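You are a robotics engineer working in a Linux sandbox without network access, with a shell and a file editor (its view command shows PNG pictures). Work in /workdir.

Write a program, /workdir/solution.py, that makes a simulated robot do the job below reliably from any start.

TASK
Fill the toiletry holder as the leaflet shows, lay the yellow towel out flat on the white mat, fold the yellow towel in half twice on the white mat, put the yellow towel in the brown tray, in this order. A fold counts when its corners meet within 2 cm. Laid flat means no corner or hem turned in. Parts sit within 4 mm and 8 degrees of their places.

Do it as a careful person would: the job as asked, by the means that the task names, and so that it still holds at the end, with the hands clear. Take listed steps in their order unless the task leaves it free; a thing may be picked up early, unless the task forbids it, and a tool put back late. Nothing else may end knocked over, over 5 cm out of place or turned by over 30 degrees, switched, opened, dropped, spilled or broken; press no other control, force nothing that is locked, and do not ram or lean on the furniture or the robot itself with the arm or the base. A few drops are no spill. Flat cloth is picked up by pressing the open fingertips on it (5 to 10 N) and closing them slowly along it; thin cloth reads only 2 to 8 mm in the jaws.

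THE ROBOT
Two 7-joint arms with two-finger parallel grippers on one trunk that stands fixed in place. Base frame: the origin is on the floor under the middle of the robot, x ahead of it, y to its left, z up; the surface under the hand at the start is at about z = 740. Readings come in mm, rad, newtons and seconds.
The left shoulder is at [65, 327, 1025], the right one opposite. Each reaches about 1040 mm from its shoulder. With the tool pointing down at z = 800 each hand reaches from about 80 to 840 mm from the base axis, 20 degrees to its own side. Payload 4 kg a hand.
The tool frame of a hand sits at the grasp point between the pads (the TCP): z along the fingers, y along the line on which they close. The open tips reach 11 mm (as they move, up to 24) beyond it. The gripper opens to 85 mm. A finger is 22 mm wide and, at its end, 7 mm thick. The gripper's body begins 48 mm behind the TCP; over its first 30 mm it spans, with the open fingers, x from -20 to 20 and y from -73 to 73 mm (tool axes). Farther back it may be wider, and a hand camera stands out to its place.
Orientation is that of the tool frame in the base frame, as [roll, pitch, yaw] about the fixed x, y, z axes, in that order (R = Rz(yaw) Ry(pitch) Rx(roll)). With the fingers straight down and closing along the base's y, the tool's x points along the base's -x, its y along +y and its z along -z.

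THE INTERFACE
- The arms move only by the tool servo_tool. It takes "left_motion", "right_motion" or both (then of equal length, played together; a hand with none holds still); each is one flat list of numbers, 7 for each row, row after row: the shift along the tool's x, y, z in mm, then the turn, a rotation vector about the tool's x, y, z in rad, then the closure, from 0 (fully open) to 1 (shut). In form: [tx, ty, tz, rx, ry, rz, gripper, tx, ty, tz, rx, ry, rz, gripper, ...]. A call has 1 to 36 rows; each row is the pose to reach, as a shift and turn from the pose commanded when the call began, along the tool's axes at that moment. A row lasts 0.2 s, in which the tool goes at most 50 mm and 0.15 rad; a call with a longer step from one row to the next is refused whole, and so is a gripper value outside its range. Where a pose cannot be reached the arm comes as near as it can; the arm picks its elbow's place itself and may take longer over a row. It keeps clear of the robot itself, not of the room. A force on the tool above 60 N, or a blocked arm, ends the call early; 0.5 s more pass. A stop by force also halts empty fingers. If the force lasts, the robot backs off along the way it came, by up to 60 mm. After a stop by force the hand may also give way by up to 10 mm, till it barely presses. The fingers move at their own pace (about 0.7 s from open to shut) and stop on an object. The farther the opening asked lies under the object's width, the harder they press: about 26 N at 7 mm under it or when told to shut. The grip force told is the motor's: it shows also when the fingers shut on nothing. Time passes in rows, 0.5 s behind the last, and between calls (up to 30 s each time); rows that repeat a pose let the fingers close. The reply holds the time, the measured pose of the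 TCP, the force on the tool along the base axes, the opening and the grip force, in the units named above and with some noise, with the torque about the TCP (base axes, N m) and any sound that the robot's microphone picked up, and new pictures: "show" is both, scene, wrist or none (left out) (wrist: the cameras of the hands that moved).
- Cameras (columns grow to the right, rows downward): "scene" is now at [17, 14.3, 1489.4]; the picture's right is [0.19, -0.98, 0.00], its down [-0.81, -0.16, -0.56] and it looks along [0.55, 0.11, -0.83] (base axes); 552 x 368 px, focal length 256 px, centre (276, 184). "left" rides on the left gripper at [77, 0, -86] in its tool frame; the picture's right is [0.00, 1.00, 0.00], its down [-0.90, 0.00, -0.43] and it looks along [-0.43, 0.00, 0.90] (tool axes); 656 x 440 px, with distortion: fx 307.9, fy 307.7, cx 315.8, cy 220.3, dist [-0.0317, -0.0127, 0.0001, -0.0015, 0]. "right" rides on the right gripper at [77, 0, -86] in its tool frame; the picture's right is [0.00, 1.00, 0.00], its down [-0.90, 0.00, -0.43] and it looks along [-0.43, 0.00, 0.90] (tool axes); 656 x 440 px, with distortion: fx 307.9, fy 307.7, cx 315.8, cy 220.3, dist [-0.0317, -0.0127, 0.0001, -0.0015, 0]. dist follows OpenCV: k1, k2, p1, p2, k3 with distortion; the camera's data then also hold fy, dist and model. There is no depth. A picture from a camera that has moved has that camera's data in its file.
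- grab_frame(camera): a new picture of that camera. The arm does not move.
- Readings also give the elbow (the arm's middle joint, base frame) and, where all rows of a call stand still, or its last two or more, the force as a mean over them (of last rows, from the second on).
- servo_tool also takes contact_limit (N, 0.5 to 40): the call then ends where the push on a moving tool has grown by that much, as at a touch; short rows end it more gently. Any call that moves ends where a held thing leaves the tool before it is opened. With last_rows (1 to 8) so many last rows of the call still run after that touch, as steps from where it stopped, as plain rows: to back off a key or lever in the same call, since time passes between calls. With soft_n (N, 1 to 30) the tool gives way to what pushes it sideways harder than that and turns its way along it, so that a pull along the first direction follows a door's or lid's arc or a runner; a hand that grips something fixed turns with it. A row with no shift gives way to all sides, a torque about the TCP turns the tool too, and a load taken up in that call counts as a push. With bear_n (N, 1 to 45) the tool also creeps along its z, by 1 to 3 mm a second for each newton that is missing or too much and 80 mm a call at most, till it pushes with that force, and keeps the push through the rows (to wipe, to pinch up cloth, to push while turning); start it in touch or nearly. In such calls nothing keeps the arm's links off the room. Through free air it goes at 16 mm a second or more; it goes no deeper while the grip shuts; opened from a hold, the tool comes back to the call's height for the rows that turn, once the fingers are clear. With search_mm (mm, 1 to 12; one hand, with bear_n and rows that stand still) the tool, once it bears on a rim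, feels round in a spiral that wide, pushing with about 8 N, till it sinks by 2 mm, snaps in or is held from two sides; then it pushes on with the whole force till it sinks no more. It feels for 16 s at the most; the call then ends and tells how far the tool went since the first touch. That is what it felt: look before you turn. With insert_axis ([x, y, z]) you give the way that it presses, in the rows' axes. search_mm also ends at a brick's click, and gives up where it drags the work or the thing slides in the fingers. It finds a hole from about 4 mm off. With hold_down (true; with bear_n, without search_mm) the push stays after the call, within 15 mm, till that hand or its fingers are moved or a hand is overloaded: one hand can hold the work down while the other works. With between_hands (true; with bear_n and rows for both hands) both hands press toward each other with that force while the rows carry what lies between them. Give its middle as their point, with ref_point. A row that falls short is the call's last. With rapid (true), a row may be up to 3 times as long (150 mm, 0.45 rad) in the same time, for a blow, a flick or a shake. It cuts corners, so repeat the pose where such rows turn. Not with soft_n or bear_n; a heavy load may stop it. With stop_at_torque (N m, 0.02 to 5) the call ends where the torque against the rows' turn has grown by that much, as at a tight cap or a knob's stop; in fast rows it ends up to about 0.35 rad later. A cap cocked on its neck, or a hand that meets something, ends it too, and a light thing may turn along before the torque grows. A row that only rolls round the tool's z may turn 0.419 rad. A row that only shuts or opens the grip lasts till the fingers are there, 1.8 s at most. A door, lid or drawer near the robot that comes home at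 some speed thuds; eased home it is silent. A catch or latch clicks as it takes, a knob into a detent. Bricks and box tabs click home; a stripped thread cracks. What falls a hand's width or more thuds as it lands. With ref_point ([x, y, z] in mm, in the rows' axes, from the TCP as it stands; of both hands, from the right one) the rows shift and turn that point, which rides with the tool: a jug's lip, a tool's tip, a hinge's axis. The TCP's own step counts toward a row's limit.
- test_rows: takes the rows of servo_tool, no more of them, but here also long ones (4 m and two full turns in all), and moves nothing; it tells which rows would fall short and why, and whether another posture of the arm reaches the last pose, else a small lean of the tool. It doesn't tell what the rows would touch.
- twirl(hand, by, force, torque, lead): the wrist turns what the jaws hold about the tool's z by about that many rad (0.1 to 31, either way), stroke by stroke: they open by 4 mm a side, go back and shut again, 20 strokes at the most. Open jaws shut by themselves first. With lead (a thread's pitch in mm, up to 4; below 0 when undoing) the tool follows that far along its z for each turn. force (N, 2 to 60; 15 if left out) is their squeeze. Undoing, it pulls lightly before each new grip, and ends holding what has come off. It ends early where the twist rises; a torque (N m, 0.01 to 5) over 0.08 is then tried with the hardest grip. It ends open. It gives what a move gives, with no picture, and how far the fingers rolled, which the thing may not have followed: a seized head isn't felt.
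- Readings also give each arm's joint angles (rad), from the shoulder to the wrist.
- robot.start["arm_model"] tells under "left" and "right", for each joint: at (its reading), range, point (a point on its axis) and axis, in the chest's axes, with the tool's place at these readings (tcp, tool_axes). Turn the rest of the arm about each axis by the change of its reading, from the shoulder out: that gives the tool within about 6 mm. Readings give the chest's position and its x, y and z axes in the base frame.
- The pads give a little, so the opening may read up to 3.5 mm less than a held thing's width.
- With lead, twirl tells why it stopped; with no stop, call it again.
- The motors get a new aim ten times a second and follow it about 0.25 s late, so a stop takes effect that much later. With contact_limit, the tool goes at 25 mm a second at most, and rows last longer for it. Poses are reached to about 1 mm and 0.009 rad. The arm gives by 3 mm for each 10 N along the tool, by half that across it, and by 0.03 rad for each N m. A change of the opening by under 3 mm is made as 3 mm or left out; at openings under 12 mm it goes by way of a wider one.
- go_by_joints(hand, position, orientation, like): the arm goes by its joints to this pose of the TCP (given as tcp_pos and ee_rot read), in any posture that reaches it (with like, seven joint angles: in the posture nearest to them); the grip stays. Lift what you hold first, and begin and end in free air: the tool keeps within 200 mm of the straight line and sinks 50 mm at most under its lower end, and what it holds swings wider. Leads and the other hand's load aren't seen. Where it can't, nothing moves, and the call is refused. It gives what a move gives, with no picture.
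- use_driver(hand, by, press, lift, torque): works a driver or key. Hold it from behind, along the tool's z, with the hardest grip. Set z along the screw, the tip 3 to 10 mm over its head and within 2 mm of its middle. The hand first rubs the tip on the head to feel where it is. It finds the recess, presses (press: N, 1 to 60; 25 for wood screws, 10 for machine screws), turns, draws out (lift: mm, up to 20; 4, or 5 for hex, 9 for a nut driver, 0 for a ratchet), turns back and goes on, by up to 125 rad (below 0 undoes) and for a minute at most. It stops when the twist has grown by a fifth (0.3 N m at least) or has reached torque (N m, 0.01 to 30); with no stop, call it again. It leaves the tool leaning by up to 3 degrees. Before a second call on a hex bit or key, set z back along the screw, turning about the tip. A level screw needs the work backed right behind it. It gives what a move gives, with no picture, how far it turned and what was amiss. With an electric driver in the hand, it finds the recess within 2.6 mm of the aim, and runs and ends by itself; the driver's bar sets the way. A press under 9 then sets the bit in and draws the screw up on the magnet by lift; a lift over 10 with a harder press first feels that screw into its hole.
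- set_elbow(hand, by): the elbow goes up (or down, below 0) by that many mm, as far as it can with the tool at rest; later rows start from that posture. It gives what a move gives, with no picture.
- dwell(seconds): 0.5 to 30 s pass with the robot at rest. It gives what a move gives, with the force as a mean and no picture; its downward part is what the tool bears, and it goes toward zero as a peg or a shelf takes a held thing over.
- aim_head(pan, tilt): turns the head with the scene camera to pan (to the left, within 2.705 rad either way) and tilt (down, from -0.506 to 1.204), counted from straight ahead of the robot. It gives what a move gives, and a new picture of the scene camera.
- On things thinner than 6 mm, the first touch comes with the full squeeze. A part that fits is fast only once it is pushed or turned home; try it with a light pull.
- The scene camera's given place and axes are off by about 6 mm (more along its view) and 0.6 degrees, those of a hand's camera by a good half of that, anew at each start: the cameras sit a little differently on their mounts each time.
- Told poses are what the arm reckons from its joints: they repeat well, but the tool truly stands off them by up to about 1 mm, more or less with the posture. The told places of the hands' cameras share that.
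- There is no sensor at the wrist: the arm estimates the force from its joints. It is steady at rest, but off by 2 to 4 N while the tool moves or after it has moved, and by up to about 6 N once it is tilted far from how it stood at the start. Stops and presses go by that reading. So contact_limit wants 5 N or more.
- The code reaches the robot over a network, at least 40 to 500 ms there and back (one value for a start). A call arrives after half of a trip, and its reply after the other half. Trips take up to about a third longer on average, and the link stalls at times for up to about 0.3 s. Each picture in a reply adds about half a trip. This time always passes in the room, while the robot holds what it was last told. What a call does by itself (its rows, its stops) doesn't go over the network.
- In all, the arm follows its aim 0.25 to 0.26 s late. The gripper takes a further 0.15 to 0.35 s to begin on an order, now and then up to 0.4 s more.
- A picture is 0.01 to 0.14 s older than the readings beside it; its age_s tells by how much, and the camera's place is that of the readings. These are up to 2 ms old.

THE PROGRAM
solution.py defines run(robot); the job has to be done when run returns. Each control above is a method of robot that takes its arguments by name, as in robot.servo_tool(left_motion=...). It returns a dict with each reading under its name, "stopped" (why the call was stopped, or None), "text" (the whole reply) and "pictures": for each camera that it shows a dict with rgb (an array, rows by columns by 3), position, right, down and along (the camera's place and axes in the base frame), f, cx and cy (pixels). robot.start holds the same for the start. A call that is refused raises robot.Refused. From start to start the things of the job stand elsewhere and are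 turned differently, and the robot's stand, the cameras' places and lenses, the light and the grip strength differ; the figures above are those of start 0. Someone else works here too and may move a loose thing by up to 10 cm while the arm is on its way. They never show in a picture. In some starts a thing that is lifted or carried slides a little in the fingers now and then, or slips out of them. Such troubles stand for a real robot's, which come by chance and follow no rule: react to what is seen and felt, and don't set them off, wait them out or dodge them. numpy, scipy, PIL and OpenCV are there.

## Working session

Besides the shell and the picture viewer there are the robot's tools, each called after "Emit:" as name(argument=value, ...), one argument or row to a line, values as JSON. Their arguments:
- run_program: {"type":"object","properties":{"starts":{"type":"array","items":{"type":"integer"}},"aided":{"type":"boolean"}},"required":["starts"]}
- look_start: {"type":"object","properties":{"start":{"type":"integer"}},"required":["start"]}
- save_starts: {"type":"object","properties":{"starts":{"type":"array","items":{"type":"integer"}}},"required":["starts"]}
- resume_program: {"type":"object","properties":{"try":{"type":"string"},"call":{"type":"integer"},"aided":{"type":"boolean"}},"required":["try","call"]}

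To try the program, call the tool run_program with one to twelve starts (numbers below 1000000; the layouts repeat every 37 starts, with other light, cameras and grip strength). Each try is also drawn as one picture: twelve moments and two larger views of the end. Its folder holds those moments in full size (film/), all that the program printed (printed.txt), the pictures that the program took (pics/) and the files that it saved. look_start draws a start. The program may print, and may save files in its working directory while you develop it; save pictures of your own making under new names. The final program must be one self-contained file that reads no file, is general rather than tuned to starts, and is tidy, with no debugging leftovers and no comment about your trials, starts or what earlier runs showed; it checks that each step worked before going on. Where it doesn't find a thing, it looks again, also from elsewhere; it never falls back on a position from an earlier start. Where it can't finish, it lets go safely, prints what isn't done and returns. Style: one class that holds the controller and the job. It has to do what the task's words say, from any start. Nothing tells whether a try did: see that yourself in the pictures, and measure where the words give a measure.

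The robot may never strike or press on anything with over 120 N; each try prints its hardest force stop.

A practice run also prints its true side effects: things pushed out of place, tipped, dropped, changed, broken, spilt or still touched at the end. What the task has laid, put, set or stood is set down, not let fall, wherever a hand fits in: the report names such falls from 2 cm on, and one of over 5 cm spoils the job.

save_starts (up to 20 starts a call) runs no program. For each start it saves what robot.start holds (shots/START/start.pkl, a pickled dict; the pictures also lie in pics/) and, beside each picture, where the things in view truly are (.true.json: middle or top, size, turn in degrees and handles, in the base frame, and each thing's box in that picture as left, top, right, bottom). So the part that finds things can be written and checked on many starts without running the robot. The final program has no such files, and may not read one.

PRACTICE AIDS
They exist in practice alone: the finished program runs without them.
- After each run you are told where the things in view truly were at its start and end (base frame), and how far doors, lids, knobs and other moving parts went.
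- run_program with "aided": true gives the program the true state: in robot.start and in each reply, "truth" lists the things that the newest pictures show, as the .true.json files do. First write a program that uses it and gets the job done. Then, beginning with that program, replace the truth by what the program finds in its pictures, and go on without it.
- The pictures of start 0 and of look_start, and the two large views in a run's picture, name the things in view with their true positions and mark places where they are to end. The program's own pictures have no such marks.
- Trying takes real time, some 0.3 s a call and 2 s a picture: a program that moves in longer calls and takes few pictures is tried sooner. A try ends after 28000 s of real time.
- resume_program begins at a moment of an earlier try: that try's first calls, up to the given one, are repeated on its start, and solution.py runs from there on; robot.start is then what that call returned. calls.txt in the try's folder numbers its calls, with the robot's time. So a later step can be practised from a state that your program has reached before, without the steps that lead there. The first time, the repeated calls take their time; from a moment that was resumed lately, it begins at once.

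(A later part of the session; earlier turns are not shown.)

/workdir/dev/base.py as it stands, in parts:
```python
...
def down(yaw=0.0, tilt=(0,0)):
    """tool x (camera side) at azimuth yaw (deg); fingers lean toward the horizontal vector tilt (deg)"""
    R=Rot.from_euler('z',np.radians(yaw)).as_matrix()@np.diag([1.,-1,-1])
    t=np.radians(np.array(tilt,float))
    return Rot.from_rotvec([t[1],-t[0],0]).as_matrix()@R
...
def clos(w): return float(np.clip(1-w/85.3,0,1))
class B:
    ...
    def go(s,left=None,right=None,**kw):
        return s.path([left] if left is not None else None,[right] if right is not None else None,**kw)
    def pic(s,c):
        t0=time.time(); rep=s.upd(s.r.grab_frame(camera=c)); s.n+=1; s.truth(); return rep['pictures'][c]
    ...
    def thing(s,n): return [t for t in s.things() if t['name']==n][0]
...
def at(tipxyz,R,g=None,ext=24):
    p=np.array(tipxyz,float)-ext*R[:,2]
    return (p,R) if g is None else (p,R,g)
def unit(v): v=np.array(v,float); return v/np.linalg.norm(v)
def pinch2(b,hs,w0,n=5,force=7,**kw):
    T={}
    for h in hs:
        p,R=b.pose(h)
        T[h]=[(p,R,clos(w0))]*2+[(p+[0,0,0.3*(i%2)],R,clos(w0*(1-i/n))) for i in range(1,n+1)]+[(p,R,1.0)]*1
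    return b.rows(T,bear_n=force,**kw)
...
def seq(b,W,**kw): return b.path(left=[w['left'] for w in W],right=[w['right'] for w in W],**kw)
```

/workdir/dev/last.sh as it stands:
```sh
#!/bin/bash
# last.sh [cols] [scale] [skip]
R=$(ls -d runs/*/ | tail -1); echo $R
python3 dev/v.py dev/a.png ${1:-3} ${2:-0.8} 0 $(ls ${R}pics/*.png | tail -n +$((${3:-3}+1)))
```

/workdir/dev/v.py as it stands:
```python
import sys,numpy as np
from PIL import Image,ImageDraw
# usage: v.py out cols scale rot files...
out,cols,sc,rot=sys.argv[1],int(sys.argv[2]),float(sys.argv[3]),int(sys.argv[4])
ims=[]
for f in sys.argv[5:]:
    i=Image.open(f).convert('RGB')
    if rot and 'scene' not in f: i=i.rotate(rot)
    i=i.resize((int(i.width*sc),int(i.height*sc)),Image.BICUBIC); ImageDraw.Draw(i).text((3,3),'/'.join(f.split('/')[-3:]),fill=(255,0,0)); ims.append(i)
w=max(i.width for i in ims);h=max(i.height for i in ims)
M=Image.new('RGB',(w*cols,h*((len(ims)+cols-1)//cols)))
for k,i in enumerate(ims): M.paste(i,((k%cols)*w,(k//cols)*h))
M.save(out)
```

```bash
cd /workdir; dev/last.sh 2 1.0 2; cat $(ls -d runs/*/ | tail -1)calls.txt | tail -1 | cut -c1-250;  head -8 $(ls -d runs/*/ | tail -1)printed.txt
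```

```text
runs/015_start0/
41 133.9 s grab_frame
1    TOWEL [498.0, 148.0, 745.0] [[353.0, 301.0, 745.0], [350.0, 12.0, 743.0], [634.0, 2.0, 745.0], [640.0, 291.0, 750.0]] 1.0 754.0
2 rows l p[496.5, 283.6, 769.3] q[-0.4, 0.9, -0.9, 1.9, 0.9, 0.8, 0.7] F[1.1, -0.9, 0.3] w40.3 gf0.5 | r p[492.2, 19.4, 768.7] q[0.6, 0.9, -0.1, 1.4, 0.1, 0.8, -2.3] F[0.8, -0.1, 1.6] w40.0 gf0.7 None 95.7 4.8
3 rows l p[497.0, 282.8, 769.1] q[-0.4, 0.9, -0.8, 1.9, 0.9, 0.8, 0.7] F[0.3, -2.4, 6.9] w4.1 gf25.8 | r p[491.4, 19.6, 769.2] q[0.6, 0.9, -0.1, 1.4, 0.1, 0.8, -2.3] F[-0.4, 0.3, 6.8] w4.3 gf25.8 None 103.0 35.9
4 rows l p[610.3, 281.7, 925.1] q[-0.4, 0.9, -1.0, 1.3, 0.7, 1.4, 1.0] F[-0.1, 0.0, 1.2] w4.1 gf26.1 | r p[610.9, 17.7, 924.1] q[0.5, 0.9, -0.1, 0.7, 0.1, 1.5, -2.2] F[-1.8, -0.1, -0.8] w4.3 gf25.7 None 106.2 15.4
5    TOWEL [615.0, 148.0, 836.0] [[627.0, 298.0, 770.0], [615.0, 7.0, 769.0], [620.0, 5.0, 769.0], [637.0, 292.0, 776.0]] 0.13 912.0
6 rows l p[454.6, 281.4, 779.3] q[-0.3, 0.7, -0.7, 2.4, 2.1, 0.6, -0.6] F[1.5, -1.3, 1.1] w4.1 gf25.5 | r p[455.5, 18.5, 778.8] q[1.2, 0.8, 0.4, 1.9, 0.2, 0.2, -2.7] F[0.9, 0.4, -0.5] w4.3 gf25.4 None 110.1 14.8
7 rows l p[456.0, 280.0, 893.4] q[-0.5, 0.6, -0.9, 1.9, 0.6, 1.0, 0.9] F[0.7, -0.9, 0.2] w40.0 gf0.0 | r p[454.7, 17.8, 894.0] q[0.8, 0.6, 0.1, 1.5, -0.1, 1.0, -2.2] F[0.8, 0.3, -0.7] w40.3 gf0.0 None 113.3 5.0
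8 rows l p[449.7, 480.7, 1000.3] q[-0.8, 0.4, -0.6, 1.6, 0.2, 1.2, 0.2] F[-0.3, -1.5, 1.3] w40.0 gf0.0 | r p[560.2, 129.9, 899.4] q[0.7, 1.1, -0.2, 0.6, 0.2, 1.5, -0.8] F[-0.3, -0.6, -1.5] w40.3 gf0.1 None 116.7 3.7
```

View /workdir/dev/a.png

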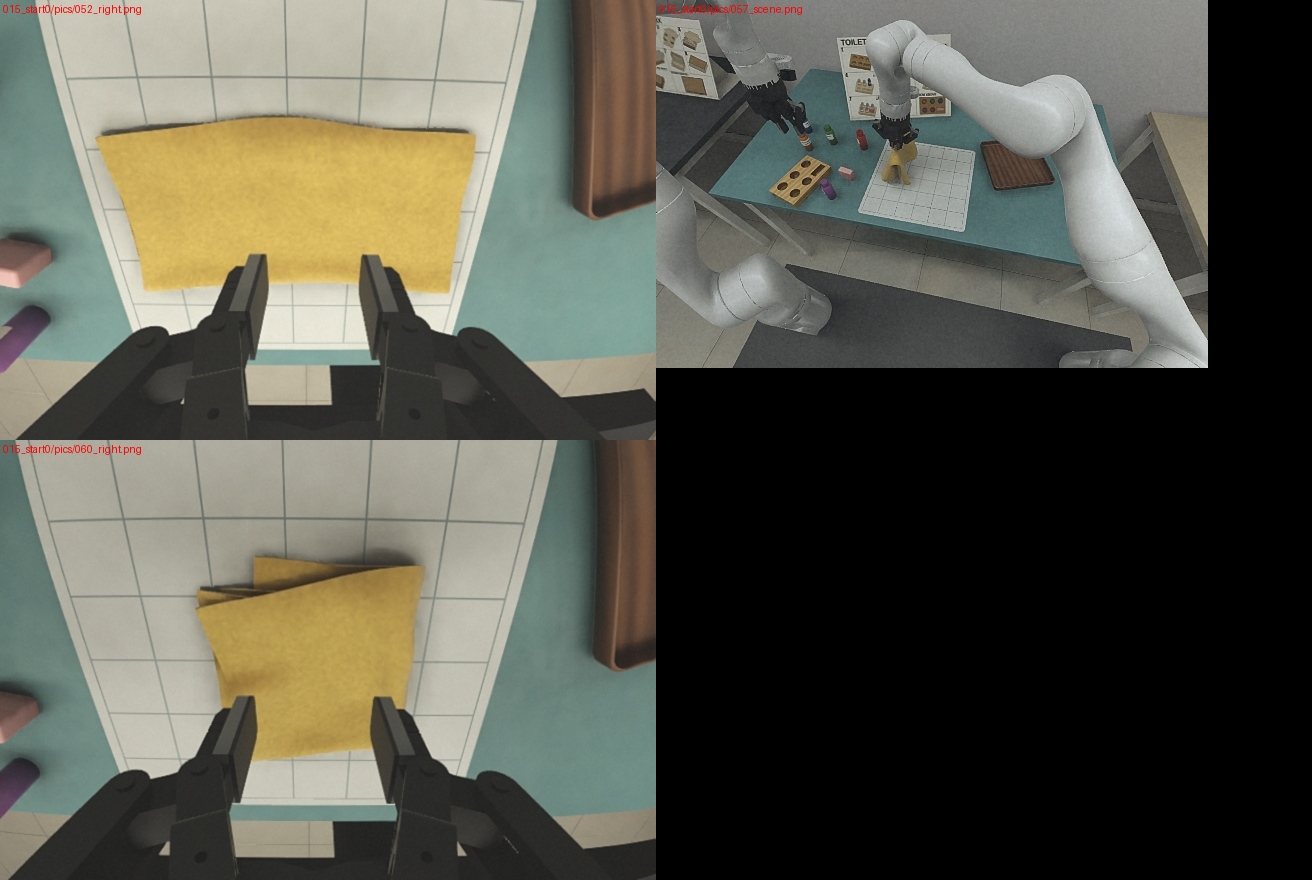

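```bash
cd /workdir; ls; ls dev runs; cat dev/base.py; cat dev/last.sh; cat dev/v.py
```

```text
dev
pics
runs
shots
solution.py
start0
dev:
a.png
b.png
base.py
last.sh
leaf.py
m0.png
m12.png
m24.png
m36.png
mont.py
v.py

runs:
002_start1
004_start0
005_start0
006_start0
007_start0
008_start0
009_start0
010_start0
011_start0
012_start0
013_start0
014_start0
015_start0
import numpy as np, cv2, time, pickle
from scipy.spatial.transform import Rotation as Rot
np.set_printoptions(precision=2,suppress=True,linewidth=160)
def down(yaw=0.0, tilt=(0,0)):
    """tool x (camera side) at azimuth yaw (deg); fingers lean toward the horizontal vector tilt (deg)"""
    R=Rot.from_euler('z',np.radians(yaw)).as_matrix()@np.diag([1.,-1,-1])
    t=np.radians(np.array(tilt,float))
    return Rot.from_rotvec([t[1],-t[0],0]).as_matrix()@R
def tip(w): return 24-57.15*(1-np.sqrt(1-((w/2-5)/57.15)**2))
def clos(w): return float(np.clip(1-w/85.3,0,1))
class B:
    def __init__(s,robot):
        s.r=robot; s.st=dict(robot.start); s.n=0
        s.g={h:(1.0 if s.st[h+'_grip_force']>5 else clos(s.st[h+'_gripper_width'])) for h in('left','right')}
    def upd(s,rep):
        s.st.update(rep); return rep
    def pose(s,h):
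        return np.array(s.st[h+'_tcp_pos'],float),Rot.from_euler('xyz',s.st[h+'_ee_rot']).as_matrix()
    def log(s,tag,hs,rep,t0):
        s.n+=1
        print(s.n,tag,' | '.join(f"{h[0]} p{s.st[h+'_tcp_pos']} q{np.round(s.st[h+'_joint angles'],1).tolist()} F{s.st[h+'_ft_force']} w{s.st[h+'_gripper_width']} gf{s.st[h+'_grip_force']}" for h in hs),rep['stopped'],rep.get('clock'),round(time.time()-t0,1))
        known=('clock','left_','right_','left joints','right joints','chest','head','truth')
        for l in rep['text'].split('\n'):
            if not l.startswith(known): print('    >',l[:300])
    def rows(s,T,**kw):
        """T: hand -> list of (p,R,g), one a row"""
        for h,L in T.items():
            p,R=s.pose(h); rows=[]
            for (q,Q,g) in L:
                rows+=list(R.T@(np.array(q,float)-p))+list(Rot.from_matrix(R.T@Q).as_rotvec())+[g]
            s.g[h]=L[-1][2]
            kw[h+'_motion']=[float(x) for x in rows]
        t0=time.time(); rep=s.upd(s.r.servo_tool(**kw)); s.log('rows',T,rep,t0); return rep
    def path(s,left=None,right=None,step=40,turn=0.14,hold=1,**kw):
        W={h:t for h,t in (('left',left),('right',right)) if t is not None}
        cur={h:s.pose(h)+(s.g[h],) for h in W}; T={h:[] for h in W}
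        for k in range(len(next(iter(W.values())))):
            n=1;D={}
            for h in W:
                t=W[h][k]; p,R,g=cur[h]
                q=np.array(t[0],float); Q=t[1] if len(t)>1 and t[1] is not None else R; G=t[2] if len(t)>2 else g
                w=Rot.from_matrix(R.T@Q).as_rotvec(); D[h]=(q,w,G,Q)
                n=max(n,int(np.ceil(max(np.linalg.norm(q-p)/step,np.linalg.norm(w)/turn))))
            for h in W:
                p,R,g=cur[h]; q,w,G,Q=D[h]
                T[h]+=[(p+(q-p)*i/n,R@Rot.from_rotvec(w*i/n).as_matrix(),g+(G-g)*i/n) for i in range(1,n+1)]
                cur[h]=(q,Q,G)
        for h in W: T[h]+=[T[h][-1]]*hold
        N=len(next(iter(T.values())))
        for i in range(0,N,36):
            rep=s.rows({h:T[h][i:i+36] for h in T},**kw)
            if rep['stopped'] or 'out of reach' in rep['text']: break
        return rep
    def go(s,left=None,right=None,**kw):
        return s.path([left] if left is not None else None,[right] if right is not None else None,**kw)
    def pic(s,c):
        t0=time.time(); rep=s.upd(s.r.grab_frame(camera=c)); s.n+=1; s.truth(); return rep['pictures'][c]
    def truth(s):
        for t in s.things():
            if t['name']=='yellow towel': print(s.n,'   TOWEL',t['centre'],t['own_corners'],t['lies_open'],t['top_z'])
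    def things(s):
        t=s.st.get('truth',[])
        return t['things'] if isinstance(t,dict) else t
    def thing(s,n): return [t for t in s.things() if t['name']==n][0]
    def joints(s,h,p,R,like):
        t0=time.time(); rep=s.upd(s.r.go_by_joints(hand=h,position=[float(x) for x in p],orientation=[float(x) for x in Rot.from_matrix(R).as_euler('xyz')],like=like)); s.log('joints',[h],rep,t0)
    def pinch(s,h,w0,n=10,force=7):
        p,R=s.pose(h)
        return s.rows({h:[(p,R,clos(w0))]*3+[(p,R,clos(w0*(1-i/n))) for i in range(1,n+1)]+[(p,R,1.0)]*2},bear_n=force)
def at(tipxyz,R,g=None,ext=24):
    p=np.array(tipxyz,float)-ext*R[:,2]
    return (p,R) if g is None else (p,R,g)
def unit(v): v=np.array(v,float); return v/np.linalg.norm(v)
def pinch2(b,hs,w0,n=5,force=7,**kw):
    T={}
    for h in hs:
        p,R=b.pose(h)
        T[h]=[(p,R,clos(w0))]*2+[(p+[0,0,0.3*(i%2)],R,clos(w0*(1-i/n))) for i in range(1,n+1)]+[(p,R,1.0)]*1
    return b.rows(T,bear_n=force,**kw)
SH={'left':np.array([60,330,1025.]),'right':np.array([60,-330,1025.])}
def slack(h,tcp,R):
    w=tcp-309.5*R[:,2]-SH[h]; d=np.linalg.norm(w)
    if d>=734 or d<110: return 700-d if d>400 else d-275
    a=np.arccos((d*d+314.4**2-420.8**2)/(2*d*314.4)); e=np.arcsin(w[2]/d)-a
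    f=np.r_[unit(w[:2])*np.cos(e),np.sin(e)]
    return min(700-d,d-275,(108-np.degrees(np.arccos(f@R[:,2])))*3)
def fit(h,tipxyz,yaw,tilt=(0,0),g=None):
    rad=unit((np.array(tipxyz)-SH[h])[:2])
    for k in sorted(range(-40,61),key=abs):
        t=at(tipxyz,down(yaw,np.array(tilt)+k*rad),g)
        if slack(h,t[0],t[1])>=0: return t
    raise RuntimeError('reach')
def both(x,z,t,g=None,half=129,yc=150,a=-90,ext=24):
    e=np.array([np.cos(np.radians(a)),np.sin(np.radians(a))])*half
    return dict(left=fit('left',[x-e[0],yc-e[1],z],a,(t,0),g),right=fit('right',[x+e[0],yc+e[1],z],a,(t,0),g))
def seq(b,W,**kw): return b.path(left=[w['left'] for w in W],right=[w['right'] for w in W],**kw)
#!/bin/bash
# last.sh [cols] [scale] [skip]
R=$(ls -d runs/*/ | tail -1); echo $R
python3 dev/v.py dev/a.png ${1:-3} ${2:-0.8} 0 $(ls ${R}pics/*.png | tail -n +$((${3:-3}+1)))
import sys,numpy as np
from PIL import Image,ImageDraw
# usage: v.py out cols scale rot files...
out,cols,sc,rot=sys.argv[1],int(sys.argv[2]),float(sys.argv[3]),int(sys.argv[4])
ims=[]
for f in sys.argv[5:]:
    i=Image.open(f).convert('RGB')
    if rot and 'scene' not in f: i=i.rotate(rot)
    i=i.resize((int(i.width*sc),int(i.height*sc)),Image.BICUBIC); ImageDraw.Draw(i).text((3,3),'/'.join(f.split('/')[-3:]),fill=(255,0,0)); ims.append(i)
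w=max(i.width for i in ims);h=max(i.height for i in ims)
M=Image.new('RGB',(w*cols,h*((len(ims)+cols-1)//cols)))
for k,i in enumerate(ims): M.paste(i,((k%cols)*w,(k//cols)*h))
M.save(out)
```

```bash
cd /workdir; sed -n '/^def run/,$p' solution.py; cat runs/015_start0/calls.txt | cut -c1-200
```

```text
def run(robot):
    b=B(robot)
    b.pic('scene')
    T=b.thing('yellow towel'); C=np.array(T['own_corners'])[:,:2]
    L=(C[0]+C[3])/2; R=(C[1]+C[2])/2; M=(L+R)/2; a=np.degrees(np.arctan2(*(R-L)[::-1])); half=np.linalg.norm(R-L)/2-13
    seq(b,[both(M[0],790,0,clos(40),half,M[1],a),both(M[0],745,0,clos(40),half,M[1],a)],hold=0)
    pinch2(b,['left','right'],40,n=10)
    yc=150
    seq(b,[both(M[0],900,0,None,half,yc),both(610,905,0,None,half,yc)],step=30,hold=2)
    b.pic('scene')
    seq(b,[both(600,875,0,None,half,yc),both(540,815,10,None,half,yc),both(490,770,20,None,half,yc),both(465,757,25,None,half,yc)],step=25,hold=0)
    seq(b,[both(465,757,25,clos(40),half,yc),both(465,757,25,clos(40),half,yc),both(455,800,15,clos(40),half,yc),both(455,870,0,clos(40),half,yc)],hold=0)
    b.go(left=([450,480,1000],down(0)),right=([560,130,900],down(0)))
    b.pic('right')
    T=b.thing('yellow towel'); C=np.array(T['own_corners'])[:,:2]
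    L=(C[0]+C[3])/2; R=(C[1]+C[2])/2; M=(L+R)/2-[68,0]; a=np.degrees(np.arctan2(*(R-L)[::-1]))+90
    b.path(right=[fit('right',[*M,800],a,g=clos(50)),fit('right',[*M,749],a)],hold=0)
    pinch2(b,['right'],50,n=12)
    b.path(right=[fit('right',[M[0],M[1],905],0),fit('right',[M[0],M[1]+70,905],0)],step=30,hold=2)
    b.pic('scene')
    b.path(right=[fit('right',[M[0],M[1]+60,875],0),fit('right',[M[0],M[1],815],0,(0,10)),fit('right',[M[0],M[1]-50,775],0,(0,20)),fit('right',[M[0],M[1]-75,763],0,(0,25))],step=25,hold=0)
    b.path(right=[fit('right',[M[0],M[1]-75,763],0,(0,25),clos(50))]*2+[fit('right',[M[0],M[1]-85,810],0,(0,15)),([560,130,880],down(0))],hold=0)
    b.pic('right')
1 12.2 s go_by_joints
2 24.9 s go_by_joints
3 25.2 s grab_frame
4 29.3 s servo_tool
5 38.4 s servo_tool
6 40.4 s servo_tool
7 40.7 s grab_frame
8 45.4 s servo_tool
9 45.7 s grab_frame
10 54.8 s servo_tool
11 55.0 s grab_frame
12 59.9 s servo_tool
13 65.6 s servo_tool
14 65.9 s grab_frame
15 67.4 s servo_tool
16 67.6 s grab_frame
17 69.3 s servo_tool
18 72.7 s servo_tool
19 73.0 s grab_frame
20 77.0 s servo_tool
21 81.4 s servo_tool
22 88.0 s servo_tool
23 89.5 s servo_tool
24 89.8 s grab_frame
25 93.2 s servo_tool
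26 93.5 s grab_frame
27 95.7 s servo_tool
28 103.0 s servo_tool
29 106.2 s servo_tool
30 106.5 s grab_frame
31 110.1 s servo_tool
32 113.3 s servo_tool
33 116.7 s servo_tool
34 117.0 s grab_frame
35 118.9 s servo_tool
36 125.1 s servo_tool
37 128.1 s servo_tool
38 128.4 s grab_frame
39 131.3 s servo_tool
40 133.6 s servo_tool
41 133.9 s grab_frame
```

```bash
cd /workdir; ls runs/015_start0 runs/015_start0/pics; python3 dev/v.py dev/a.png 2 1.0 0 $(ls runs/015_start0/pics/*.png | tail -4); cat runs/015_start0/printed.txt | cut -c1-260 | tail -30
```

```text
runs/015_start0:
calls.txt
film
film.png
pics
printed.txt
solution.py

runs/015_start0/pics:
042_scene.json
042_scene.png
047_scene.json
047_scene.png
052_right.json
052_right.png
057_scene.json
057_scene.png
060_right.json
060_right.png
1    TOWEL [498.0, 148.0, 745.0] [[353.0, 301.0, 745.0], [350.0, 12.0, 743.0], [634.0, 2.0, 745.0], [640.0, 291.0, 750.0]] 1.0 754.0
2 rows l p[496.5, 283.6, 769.3] q[-0.4, 0.9, -0.9, 1.9, 0.9, 0.8, 0.7] F[1.1, -0.9, 0.3] w40.3 gf0.5 | r p[492.2, 19.4, 768.7] q[0.6, 0.9, -0.1, 1.4, 0.1, 0.8, -2.3] F[0.8, -0.1, 1.6] w40.0 gf0.7 None 95.7 4.8
3 rows l p[497.0, 282.8, 769.1] q[-0.4, 0.9, -0.8, 1.9, 0.9, 0.8, 0.7] F[0.3, -2.4, 6.9] w4.1 gf25.8 | r p[491.4, 19.6, 769.2] q[0.6, 0.9, -0.1, 1.4, 0.1, 0.8, -2.3] F[-0.4, 0.3, 6.8] w4.3 gf25.8 None 103.0 35.9
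4 rows l p[610.3, 281.7, 925.1] q[-0.4, 0.9, -1.0, 1.3, 0.7, 1.4, 1.0] F[-0.1, 0.0, 1.2] w4.1 gf26.1 | r p[610.9, 17.7, 924.1] q[0.5, 0.9, -0.1, 0.7, 0.1, 1.5, -2.2] F[-1.8, -0.1, -0.8] w4.3 gf25.7 None 106.2 15.4
5    TOWEL [615.0, 148.0, 836.0] [[627.0, 298.0, 770.0], [615.0, 7.0, 769.0], [620.0, 5.0, 769.0], [637.0, 292.0, 776.0]] 0.13 912.0
6 rows l p[454.6, 281.4, 779.3] q[-0.3, 0.7, -0.7, 2.4, 2.1, 0.6, -0.6] F[1.5, -1.3, 1.1] w4.1 gf25.5 | r p[455.5, 18.5, 778.8] q[1.2, 0.8, 0.4, 1.9, 0.2, 0.2, -2.7] F[0.9, 0.4, -0.5] w4.3 gf25.4 None 110.1 14.8
7 rows l p[456.0, 280.0, 893.4] q[-0.5, 0.6, -0.9, 1.9, 0.6, 1.0, 0.9] F[0.7, -0.9, 0.2] w40.0 gf0.0 | r p[454.7, 17.8, 894.0] q[0.8, 0.6, 0.1, 1.5, -0.1, 1.0, -2.2] F[0.8, 0.3, -0.7] w40.3 gf0.0 None 113.3 5.0
8 rows l p[449.7, 480.7, 1000.3] q[-0.8, 0.4, -0.6, 1.6, 0.2, 1.2, 0.2] F[-0.3, -1.5, 1.3] w40.0 gf0.0 | r p[560.2, 129.9, 899.4] q[0.7, 1.1, -0.2, 0.6, 0.2, 1.5, -0.8] F[-0.3, -0.6, -1.5] w40.3 gf0.1 None 116.7 3.7
9    TOWEL [528.0, 148.0, 748.0] [[594.0, 298.0, 745.0], [589.0, 7.0, 745.0], [598.0, 5.0, 748.0], [595.0, 294.0, 756.0]] 0.52 759.0
10 rows r p[525.7, 152.2, 774.4] q[0.7, 1.1, -0.3, 0.8, 0.2, 1.2, -0.9] F[0.3, -0.5, -0.6] w49.6 gf0.1 None 118.9 2.1
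11 rows r p[527.4, 152.6, 771.9] q[0.7, 1.1, -0.3, 0.8, 0.2, 1.2, -0.9] F[1.3, -0.2, 7.2] w10.4 gf24.9 None 125.1 21.5
12 rows r p[521.9, 218.8, 921.5] q[0.8, 1.0, -0.2, 0.7, 0.2, 1.3, -1.0] F[0.2, -0.1, -1.3] w9.9 gf23.6 None 128.1 11.1
13    TOWEL [533.0, 221.0, 839.0] [[598.0, 239.0, 764.0], [590.0, 192.0, 771.0], [610.0, 183.0, 786.0], [587.0, 247.0, 772.0]] 0.12 916.0
14 rows r p[525.7, 65.1, 786.2] q[0.2, 0.9, -0.5, 1.5, 0.1, 0.5, -0.6] F[0.2, -0.2, -2.2] w9.9 gf23.8 None 131.3 9.7
15 rows r p[561.0, 128.7, 878.6] q[0.7, 1.1, -0.2, 0.6, 0.2, 1.4, -0.8] F[-0.2, -0.4, -1.2] w49.9 gf0.0 None 133.6 4.9
16    TOWEL [528.0, 129.0, 755.0] [[588.0, 214.0, 745.0], [589.0, 198.0, 745.0], [612.0, 171.0, 747.0], [579.0, 212.0, 760.0]] 0.29 778.0
```

View /workdir/dev/a.png

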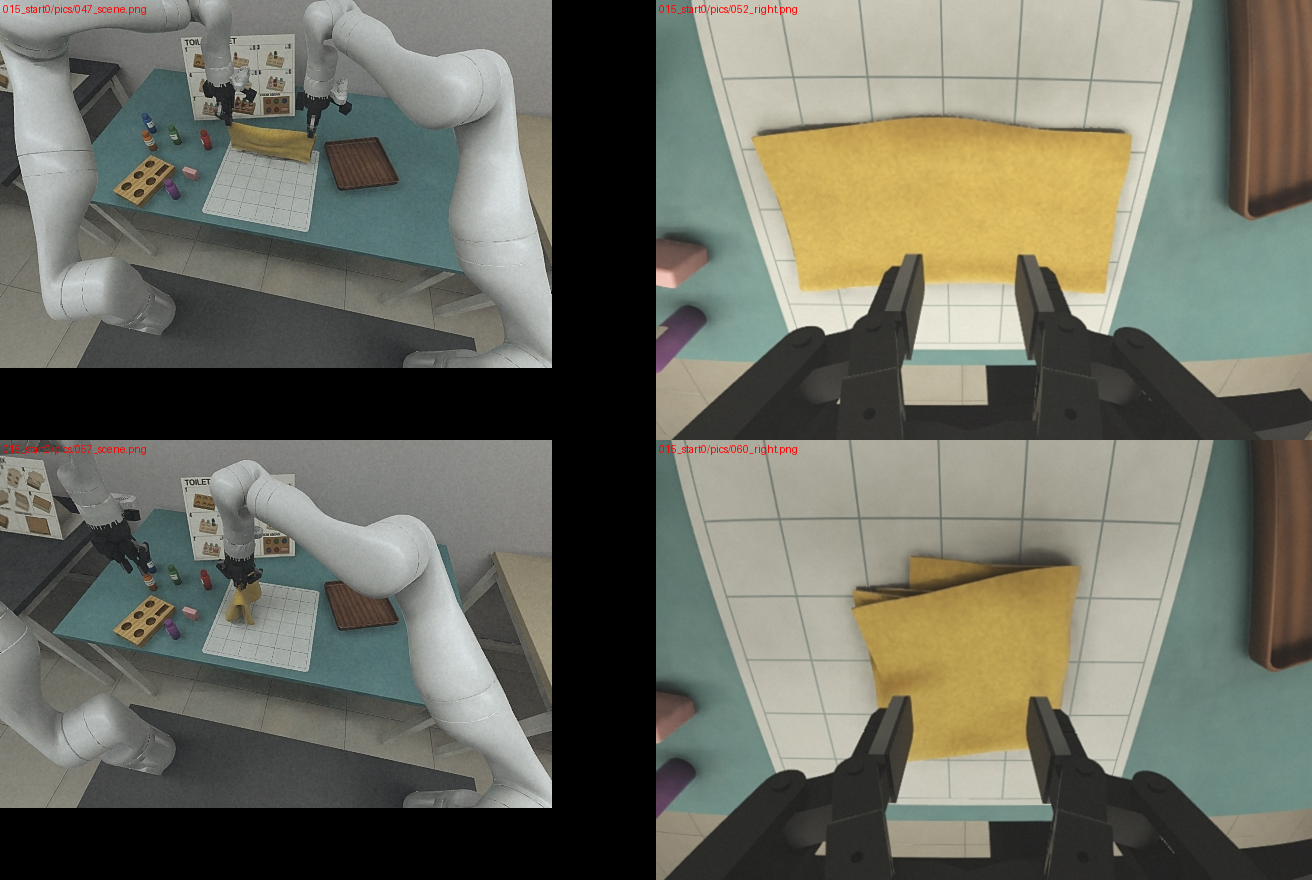

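View /workdir/start0/pics/000_scene.png

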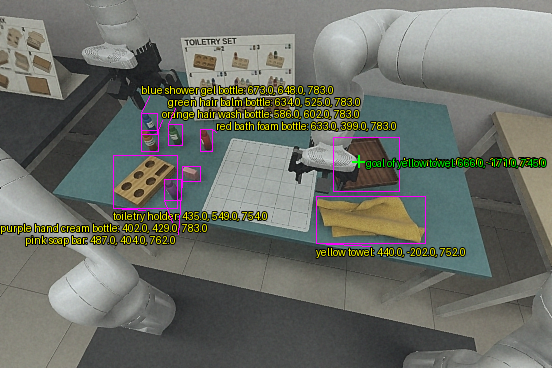

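```bash
cd /workdir; cat dev/base.py > solution.py; cat >> solution.py <<'E'
def corners(b):
    return np.array(b.thing('yellow towel')['own_corners'])[:,:2]
def run(robot):
    b=B(robot)
    b.pic('scene')
    C=corners(b)
    N=(C[0]+C[1])/2; F=(C[2]+C[3])/2; u=unit(F-N); a=np.degrees(np.arctan2(u[1],u[0]))
    N=N+13*u; F=F-13*u; L=np.linalg.norm(F-N)
    b.go(left=at([*F,860],down(a,(15,0)),clos(40)),right=at([*N,860],down(a),clos(40)))
    b.go(left=at([*F,748],down(a,(15,0)),clos(40)),right=at([*N,745],down(a),clos(40)),hold=0)
    pinch2(b,['left','right'],40,n=10)
    def w(y,z,t,g=None,xc=530): return dict(left=at([xc+L/2,y,z],down(0,(15,t)),g),right=at([xc-L/2,y,z],down(0,(0,t)),g))
    y0=40
    seq(b,[w(148,900,0,xc=500),w(y0+145,905,0)],step=30,hold=2)
    b.pic('scene')
    seq(b,[w(y0+135,875,0),w(y0+75,815,10),w(y0+25,770,20),w(y0,759,25)],step=25,hold=0)
    seq(b,[w(y0,759,25,clos(40)),w(y0,759,25,clos(40)),w(y0-10,800,15,clos(40)),w(y0-10,870,0,clos(40))],hold=0)
    b.go(left=([560,300,950],down(90)),right=([560,100,920],down(-90)))
    b.pic('right')
    C=corners(b)
    N=(C[0]+C[1])/2; F=(C[2]+C[3])/2; u=unit(F-N); a=np.degrees(np.arctan2(u[1],u[0])); v=np.array([-u[1],u[0]])
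    M=(N+F)/2-68*v
    def w2(x,y,z,t,g=None,a=0,half=55):
        v=np.array([-np.sin(np.radians(a)),np.cos(np.radians(a))]); u=np.array([v[1],-v[0]]); c=np.array([x,y])
        return dict(left=at([*(c+half*v),z],down(a+90,-10*v+t*u),g),right=at([*(c-half*v),z],down(a-90,10*v+t*u),g))
    seq(b,[w2(*M,830,0,clos(50),a),w2(*M,751,0,clos(50),a)],hold=0)
    pinch2(b,['left','right'],50,n=12)
    x0=460
    seq(b,[w2(*M,900,0),w2(x0+145,M[1],905,0)],step=30,hold=2)
    b.pic('scene')
    seq(b,[w2(x0+135,M[1],875,0),w2(x0+75,M[1],815,10),w2(x0+25,M[1],775,20),w2(x0,M[1],765,25)],step=25,hold=0)
    seq(b,[w2(x0,M[1],765,25,clos(50))]*2+[w2(x0-10,M[1],810,15,clos(50)),w2(x0-10,M[1],880,0,clos(50))],hold=0)
    b.go(left=([500,400,1000],down(90)),right=([530,M[1],900],down(-90)))
    b.pic('right')
E
```

```text
(no output)
```

Emit:
resume_program(
  try="runs/014_start0",
  call=25,
  aided=true,
)

```text
start 0: the program ran to its end; ended at 140 s after 18 calls; force stops 0; side effects: none; picture: runs/016_start0/film.png
truly, at the start (base frame, mm): toiletry holder middle [435.0, 549.0, 754.0], turned -17.0 degrees; orange hair wash bottle middle [586.0, 602.0, 783.0], turned -42.0 degrees; green hair balm bottle middle [634.0, 525.0, 783.0], turned -119.0 degrees; blue shower gel bottle middle [673.0, 648.0, 783.0], turned 15.0 degrees; purple hand cream bottle middle [402.0, 429.0, 783.0], turned 156.0 degrees; red bath foam bottle middle [633.0, 399.0, 783.0], turned 165.0 degrees; pink soap bar middle [487.0, 404.0, 762.0], turned -100.0 degrees; yellow towel middle [440.0, -202.0, 752.0], its own corners [[359.0, -99.0, 743.0], [433.0, -375.0, 745.0], [514.0, -292.0, 743.0], [450.0, -35.0, 761.0]], 46% lying open; white mat top [530.0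, 150.0, 742.0], turned -90.0 degrees; brown tray top [666.0, -171.0, 745.0], turned -71.0 degrees; brown tray middle [666.0, -171.0, 752.0], turned -71.0 degrees
truly, at the end (base frame, mm): toiletry holder middle [435.0, 549.0, 754.0], turned -17.0 degrees; orange hair wash bottle middle [586.0, 602.0, 783.0], turned -42.0 degrees; green hair balm bottle middle [634.0, 525.0, 783.0], turned -119.0 degrees; blue shower gel bottle middle [673.0, 648.0, 783.0], turned 15.0 degrees; purple hand cream bottle middle [402.0, 429.0, 783.0], turned 156.0 degrees; red bath foam bottle middle [633.0, 399.0, 783.0], turned 165.0 degrees; pink soap bar middle [487.0, 404.0, 762.0], turned -100.0 degrees; yellow towel middle [510.0, 102.0, 754.0], its own corners [[562.0, 181.0, 746.0], [585.0, 153.0, 745.0], [597.0, 153.0, 748.0], [581.0, 176.0, 752.0]], 31% lying open; white mat top [530.0, 150.0, 742.0], turned -90.0 degrees; brown tray top [666.0, -171.0, 745.0], turned -71.0 degrees; brown tray middle [666.0, -171.0, 752.0], turned -71.0 degrees; toiletry leaflet middle [912.0, 329.0, 873.0], turned -74.0 degrees
 w4.1 gf26.3 None 106.2 12.4
6    TOWEL [535.0, 184.0, 836.0] [[382.0, 196.0, 767.0], [393.0, 187.0, 769.0], [673.0, 181.0, 771.0], [674.0, 198.0, 771.0]] 0.11 914.0
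7 rows l p[655.1, 29.2, 780.5] q[0.6, 1.2, -0.2, 0.8, 0.7, 1.3, -1.0] F[0.9, -0.7, 2.0] w4.1 gf26.2 | r p[401.3, 29.9, 781.1] q[0.2, 0.8, -0.6, 2.0, 0.4, 0.2, -1.0] F[0.1, -0.5, -1.4] w4.1 gf26.2 None 110.4 23.6
8 rows l p[653.2, 29.2, 894.1] q[0.3, 0.9, -0.4, 1.1, 0.6, 1.0, -0.8] F[0.1, -0.9, 1.6] w40.0 gf0.1 | r p[400.2, 28.9, 893.7] q[0.5, 0.6, -0.4, 1.6, 0.3, 1.0, -1.0] F[1.8, 0.7, -0.6] w40.0 gf0.1 None 112.4 7.7
9 rows l p[559.9, 300.3, 948.8] q[-0.0, 0.5, -0.1, 1.5, 0.1, 1.2, -1.7] F[0.8, 0.4, -0.2] w40.0 gf0.0 | r p[559.0, 101.0, 920.7] q[0.7, 1.0, 0.0, 0.7, -0.0, 1.5, -2.3] F[0.0, 0.1, -1.0] w40.0 gf0.1 None 116.5 6.0
10    TOWEL [536.0, 99.0, 749.0] [[382.0, 173.0, 749.0], [390.0, 161.0, 745.0], [680.0, 156.0, 745.0], [675.0, 171.0, 752.0]] 0.51 772.0
11 rows l p[531.6, 155.6, 773.9] q[0.1, 0.8, -0.2, 1.7, -0.0, 0.6, -1.8] F[-2.2, -0.4, 0.9] w49.9 gf0.0 | r p[531.2, 37.7, 774.8] q[0.5, 0.9, -0.1, 1.4, -0.1, 0.8, -2.1] F[0.0, 0.4, -1.2] w50.5 gf0.1 None 119.2 4.7
12 rows l p[532.6, 154.0, 773.4] q[0.1, 0.8, -0.2, 1.7, -0.0, 0.6, -1.8] F[0.3, -1.2, 7.8] w8.7 gf25.7 | r p[533.3, 41.1, 771.5] q[0.5, 0.9, -0.1, 1.4, -0.1, 0.7, -2.1] F[-0.3, 0.3, 8.2] w8.4 gf25.8 None 128.6 65.2
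13 rows l p[603.8, 154.3, 925.7] q[0.1, 0.7, -0.2, 1.3, -0.0, 1.2, -1.8] F[-0.8, -3.8, -0.5] w8.1 gf25.7 | r p[603.0, 38.7, 922.3] q[0.5, 0.9, -0.1, 0.9, -0.1, 1.3, -2.1] F[-0.7, 3.1, -1.9] w8.4 gf25.5 None 131.6 20.3
14    TOWEL [606.0, 101.0, 844.0] [[610.0, 182.0, 782.0], [606.0, 158.0, 768.0], [617.0, 158.0, 766.0], [625.0, 177.0, 790.0]] 0.1 921.0
15 rows l p[451.4, 155.7, 786.8] q[0.4, 0.6, 0.0, 2.4, -0.1, -0.3, -1.9] F[0.5, -6.1, 2.5] w7.5 gf25.7 | r p[451.9, 38.5, 787.2] q[1.1, 0.7, 0.3, 2.0, -0.0, 0.0, -2.5] F[1.5, 6.0, -0.1] w7.5 gf25.3 None 135.0 15.2
16 rows l p[450.2, 159.7, 902.9] q[0.1, 0.4, -0.3, 1.9, -0.1, 0.8, -1.9] F[1.3, 0.5, 0.8] w50.5 gf0.1 | r p[450.0, 35.7, 902.8] q[0.6, 0.6, -0.1, 1.5, -0.1, 0.9, -2.2] F[1.9, 0.1, -2.0] w50.5 gf0.0 None 137.4 5.5
17 rows l p[499.7, 401.1, 997.9] q[-0.3, 0.4, -0.1, 1.6, 0.1, 1.2, -1.5] F[1.1, 0.1, 0.2] w50.5 gf0.0 | r p[529.0, 97.2, 898.9] q[0.7, 0.9, 0.0, 0.9, -0.0, 1.3, -2.3] F[0.3, 0.6, -0.9] w50.5 gf0.1 None 139.7 1.7
18    TOWEL [510.0, 102.0, 754.0] [[562.0, 181.0, 746.0], [585.0, 153.0, 745.0], [597.0, 153.0, 748.0], [581.0, 176.0, 752.0]] 0.31 773.0
```

```bash
cd /workdir; dev/last.sh 2 1.0 1; head -12 runs/016_start0/printed.txt | cut -c1-250
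```

```text
runs/016_start0/
1    TOWEL [498.0, 148.0, 745.0] [[353.0, 301.0, 745.0], [350.0, 12.0, 743.0], [634.0, 2.0, 745.0], [640.0, 291.0, 750.0]] 1.0 754.0
2 rows l p[618.2, 147.3, 883.0] q[0.1, 0.7, -0.5, 1.5, 0.6, 0.8, -0.8] F[0.2, -0.6, 1.9] w40.3 gf0.1 | r p[364.6, 155.9, 883.2] q[0.8, 0.8, -0.5, 1.2, 0.4, 1.2, -1.3] F[0.5, -0.3, -1.6] w40.0 gf0.1 None 96.9 3.1
3 rows l p[617.0, 146.2, 771.7] q[0.2, 0.9, -0.3, 1.6, 0.7, 0.6, -0.9] F[1.8, -0.1, 1.7] w40.3 gf0.0 | r p[365.5, 156.4, 769.3] q[0.8, 1.0, -0.5, 1.3, 0.5, 0.9, -1.4] F[0.4, -0.6, -0.9] w40.0 gf0.2 None 98.4 2.0
4 rows l p[620.2, 145.8, 769.6] q[0.2, 0.9, -0.3, 1.6, 0.7, 0.5, -0.9] F[2.0, -1.6, 7.8] w4.3 gf25.7 | r p[366.2, 156.8, 769.2] q[0.8, 1.0, -0.5, 1.3, 0.5, 0.9, -1.4] F[-0.5, -0.7, 6.7] w4.1 gf25.8 None 103.5 14.9
5 rows l p[652.9, 186.0, 924.2] q[-0.0, 0.7, -0.5, 1.4, 0.5, 0.9, -0.6] F[-0.2, -0.5, 1.2] w4.1 gf26.4 | r p[399.7, 184.6, 922.9] q[0.8, 0.9, -0.5, 1.0, 0.4, 1.4, -1.2] F[-1.0, -0.8, -0.9] w4.1 gf26.3 None 106.2 12.4
6    TOWEL [535.0, 184.0, 836.0] [[382.0, 196.0, 767.0], [393.0, 187.0, 769.0], [673.0, 181.0, 771.0], [674.0, 198.0, 771.0]] 0.11 914.0
7 rows l p[655.1, 29.2, 780.5] q[0.6, 1.2, -0.2, 0.8, 0.7, 1.3, -1.0] F[0.9, -0.7, 2.0] w4.1 gf26.2 | r p[401.3, 29.9, 781.1] q[0.2, 0.8, -0.6, 2.0, 0.4, 0.2, -1.0] F[0.1, -0.5, -1.4] w4.1 gf26.2 None 110.4 23.6
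8 rows l p[653.2, 29.2, 894.1] q[0.3, 0.9, -0.4, 1.1, 0.6, 1.0, -0.8] F[0.1, -0.9, 1.6] w40.0 gf0.1 | r p[400.2, 28.9, 893.7] q[0.5, 0.6, -0.4, 1.6, 0.3, 1.0, -1.0] F[1.8, 0.7, -0.6] w40.0 gf0.1 None 112.4 7.7
9 rows l p[559.9, 300.3, 948.8] q[-0.0, 0.5, -0.1, 1.5, 0.1, 1.2, -1.7] F[0.8, 0.4, -0.2] w40.0 gf0.0 | r p[559.0, 101.0, 920.7] q[0.7, 1.0, 0.0, 0.7, -0.0, 1.5, -2.3] F[0.0, 0.1, -1.0] w40.0 gf0.1 None 116.5 6.0
10    TOWEL [536.0, 99.0, 749.0] [[382.0, 173.0, 749.0], [390.0, 161.0, 745.0], [680.0, 156.0, 745.0], [675.0, 171.0, 752.0]] 0.51 772.0
11 rows l p[531.6, 155.6, 773.9] q[0.1, 0.8, -0.2, 1.7, -0.0, 0.6, -1.8] F[-2.2, -0.4, 0.9] w49.9 gf0.0 | r p[531.2, 37.7, 774.8] q[0.5, 0.9, -0.1, 1.4, -0.1, 0.8, -2.1] F[0.0, 0.4, -1.2] w50.5 gf0.1 None 119.2 4.7
12 rows l p[532.6, 154.0, 773.4] q[0.1, 0.8, -0.2, 1.7, -0.0, 0.6, -1.8] F[0.3, -1.2, 7.8] w8.7 gf25.7 | r p[533.3, 41.1, 771.5] q[0.5, 0.9, -0.1, 1.4, -0.1, 0.7, -2.1] F[-0.3, 0.3, 8.2] w8.4 gf25.8 None 128.6 65.2
```

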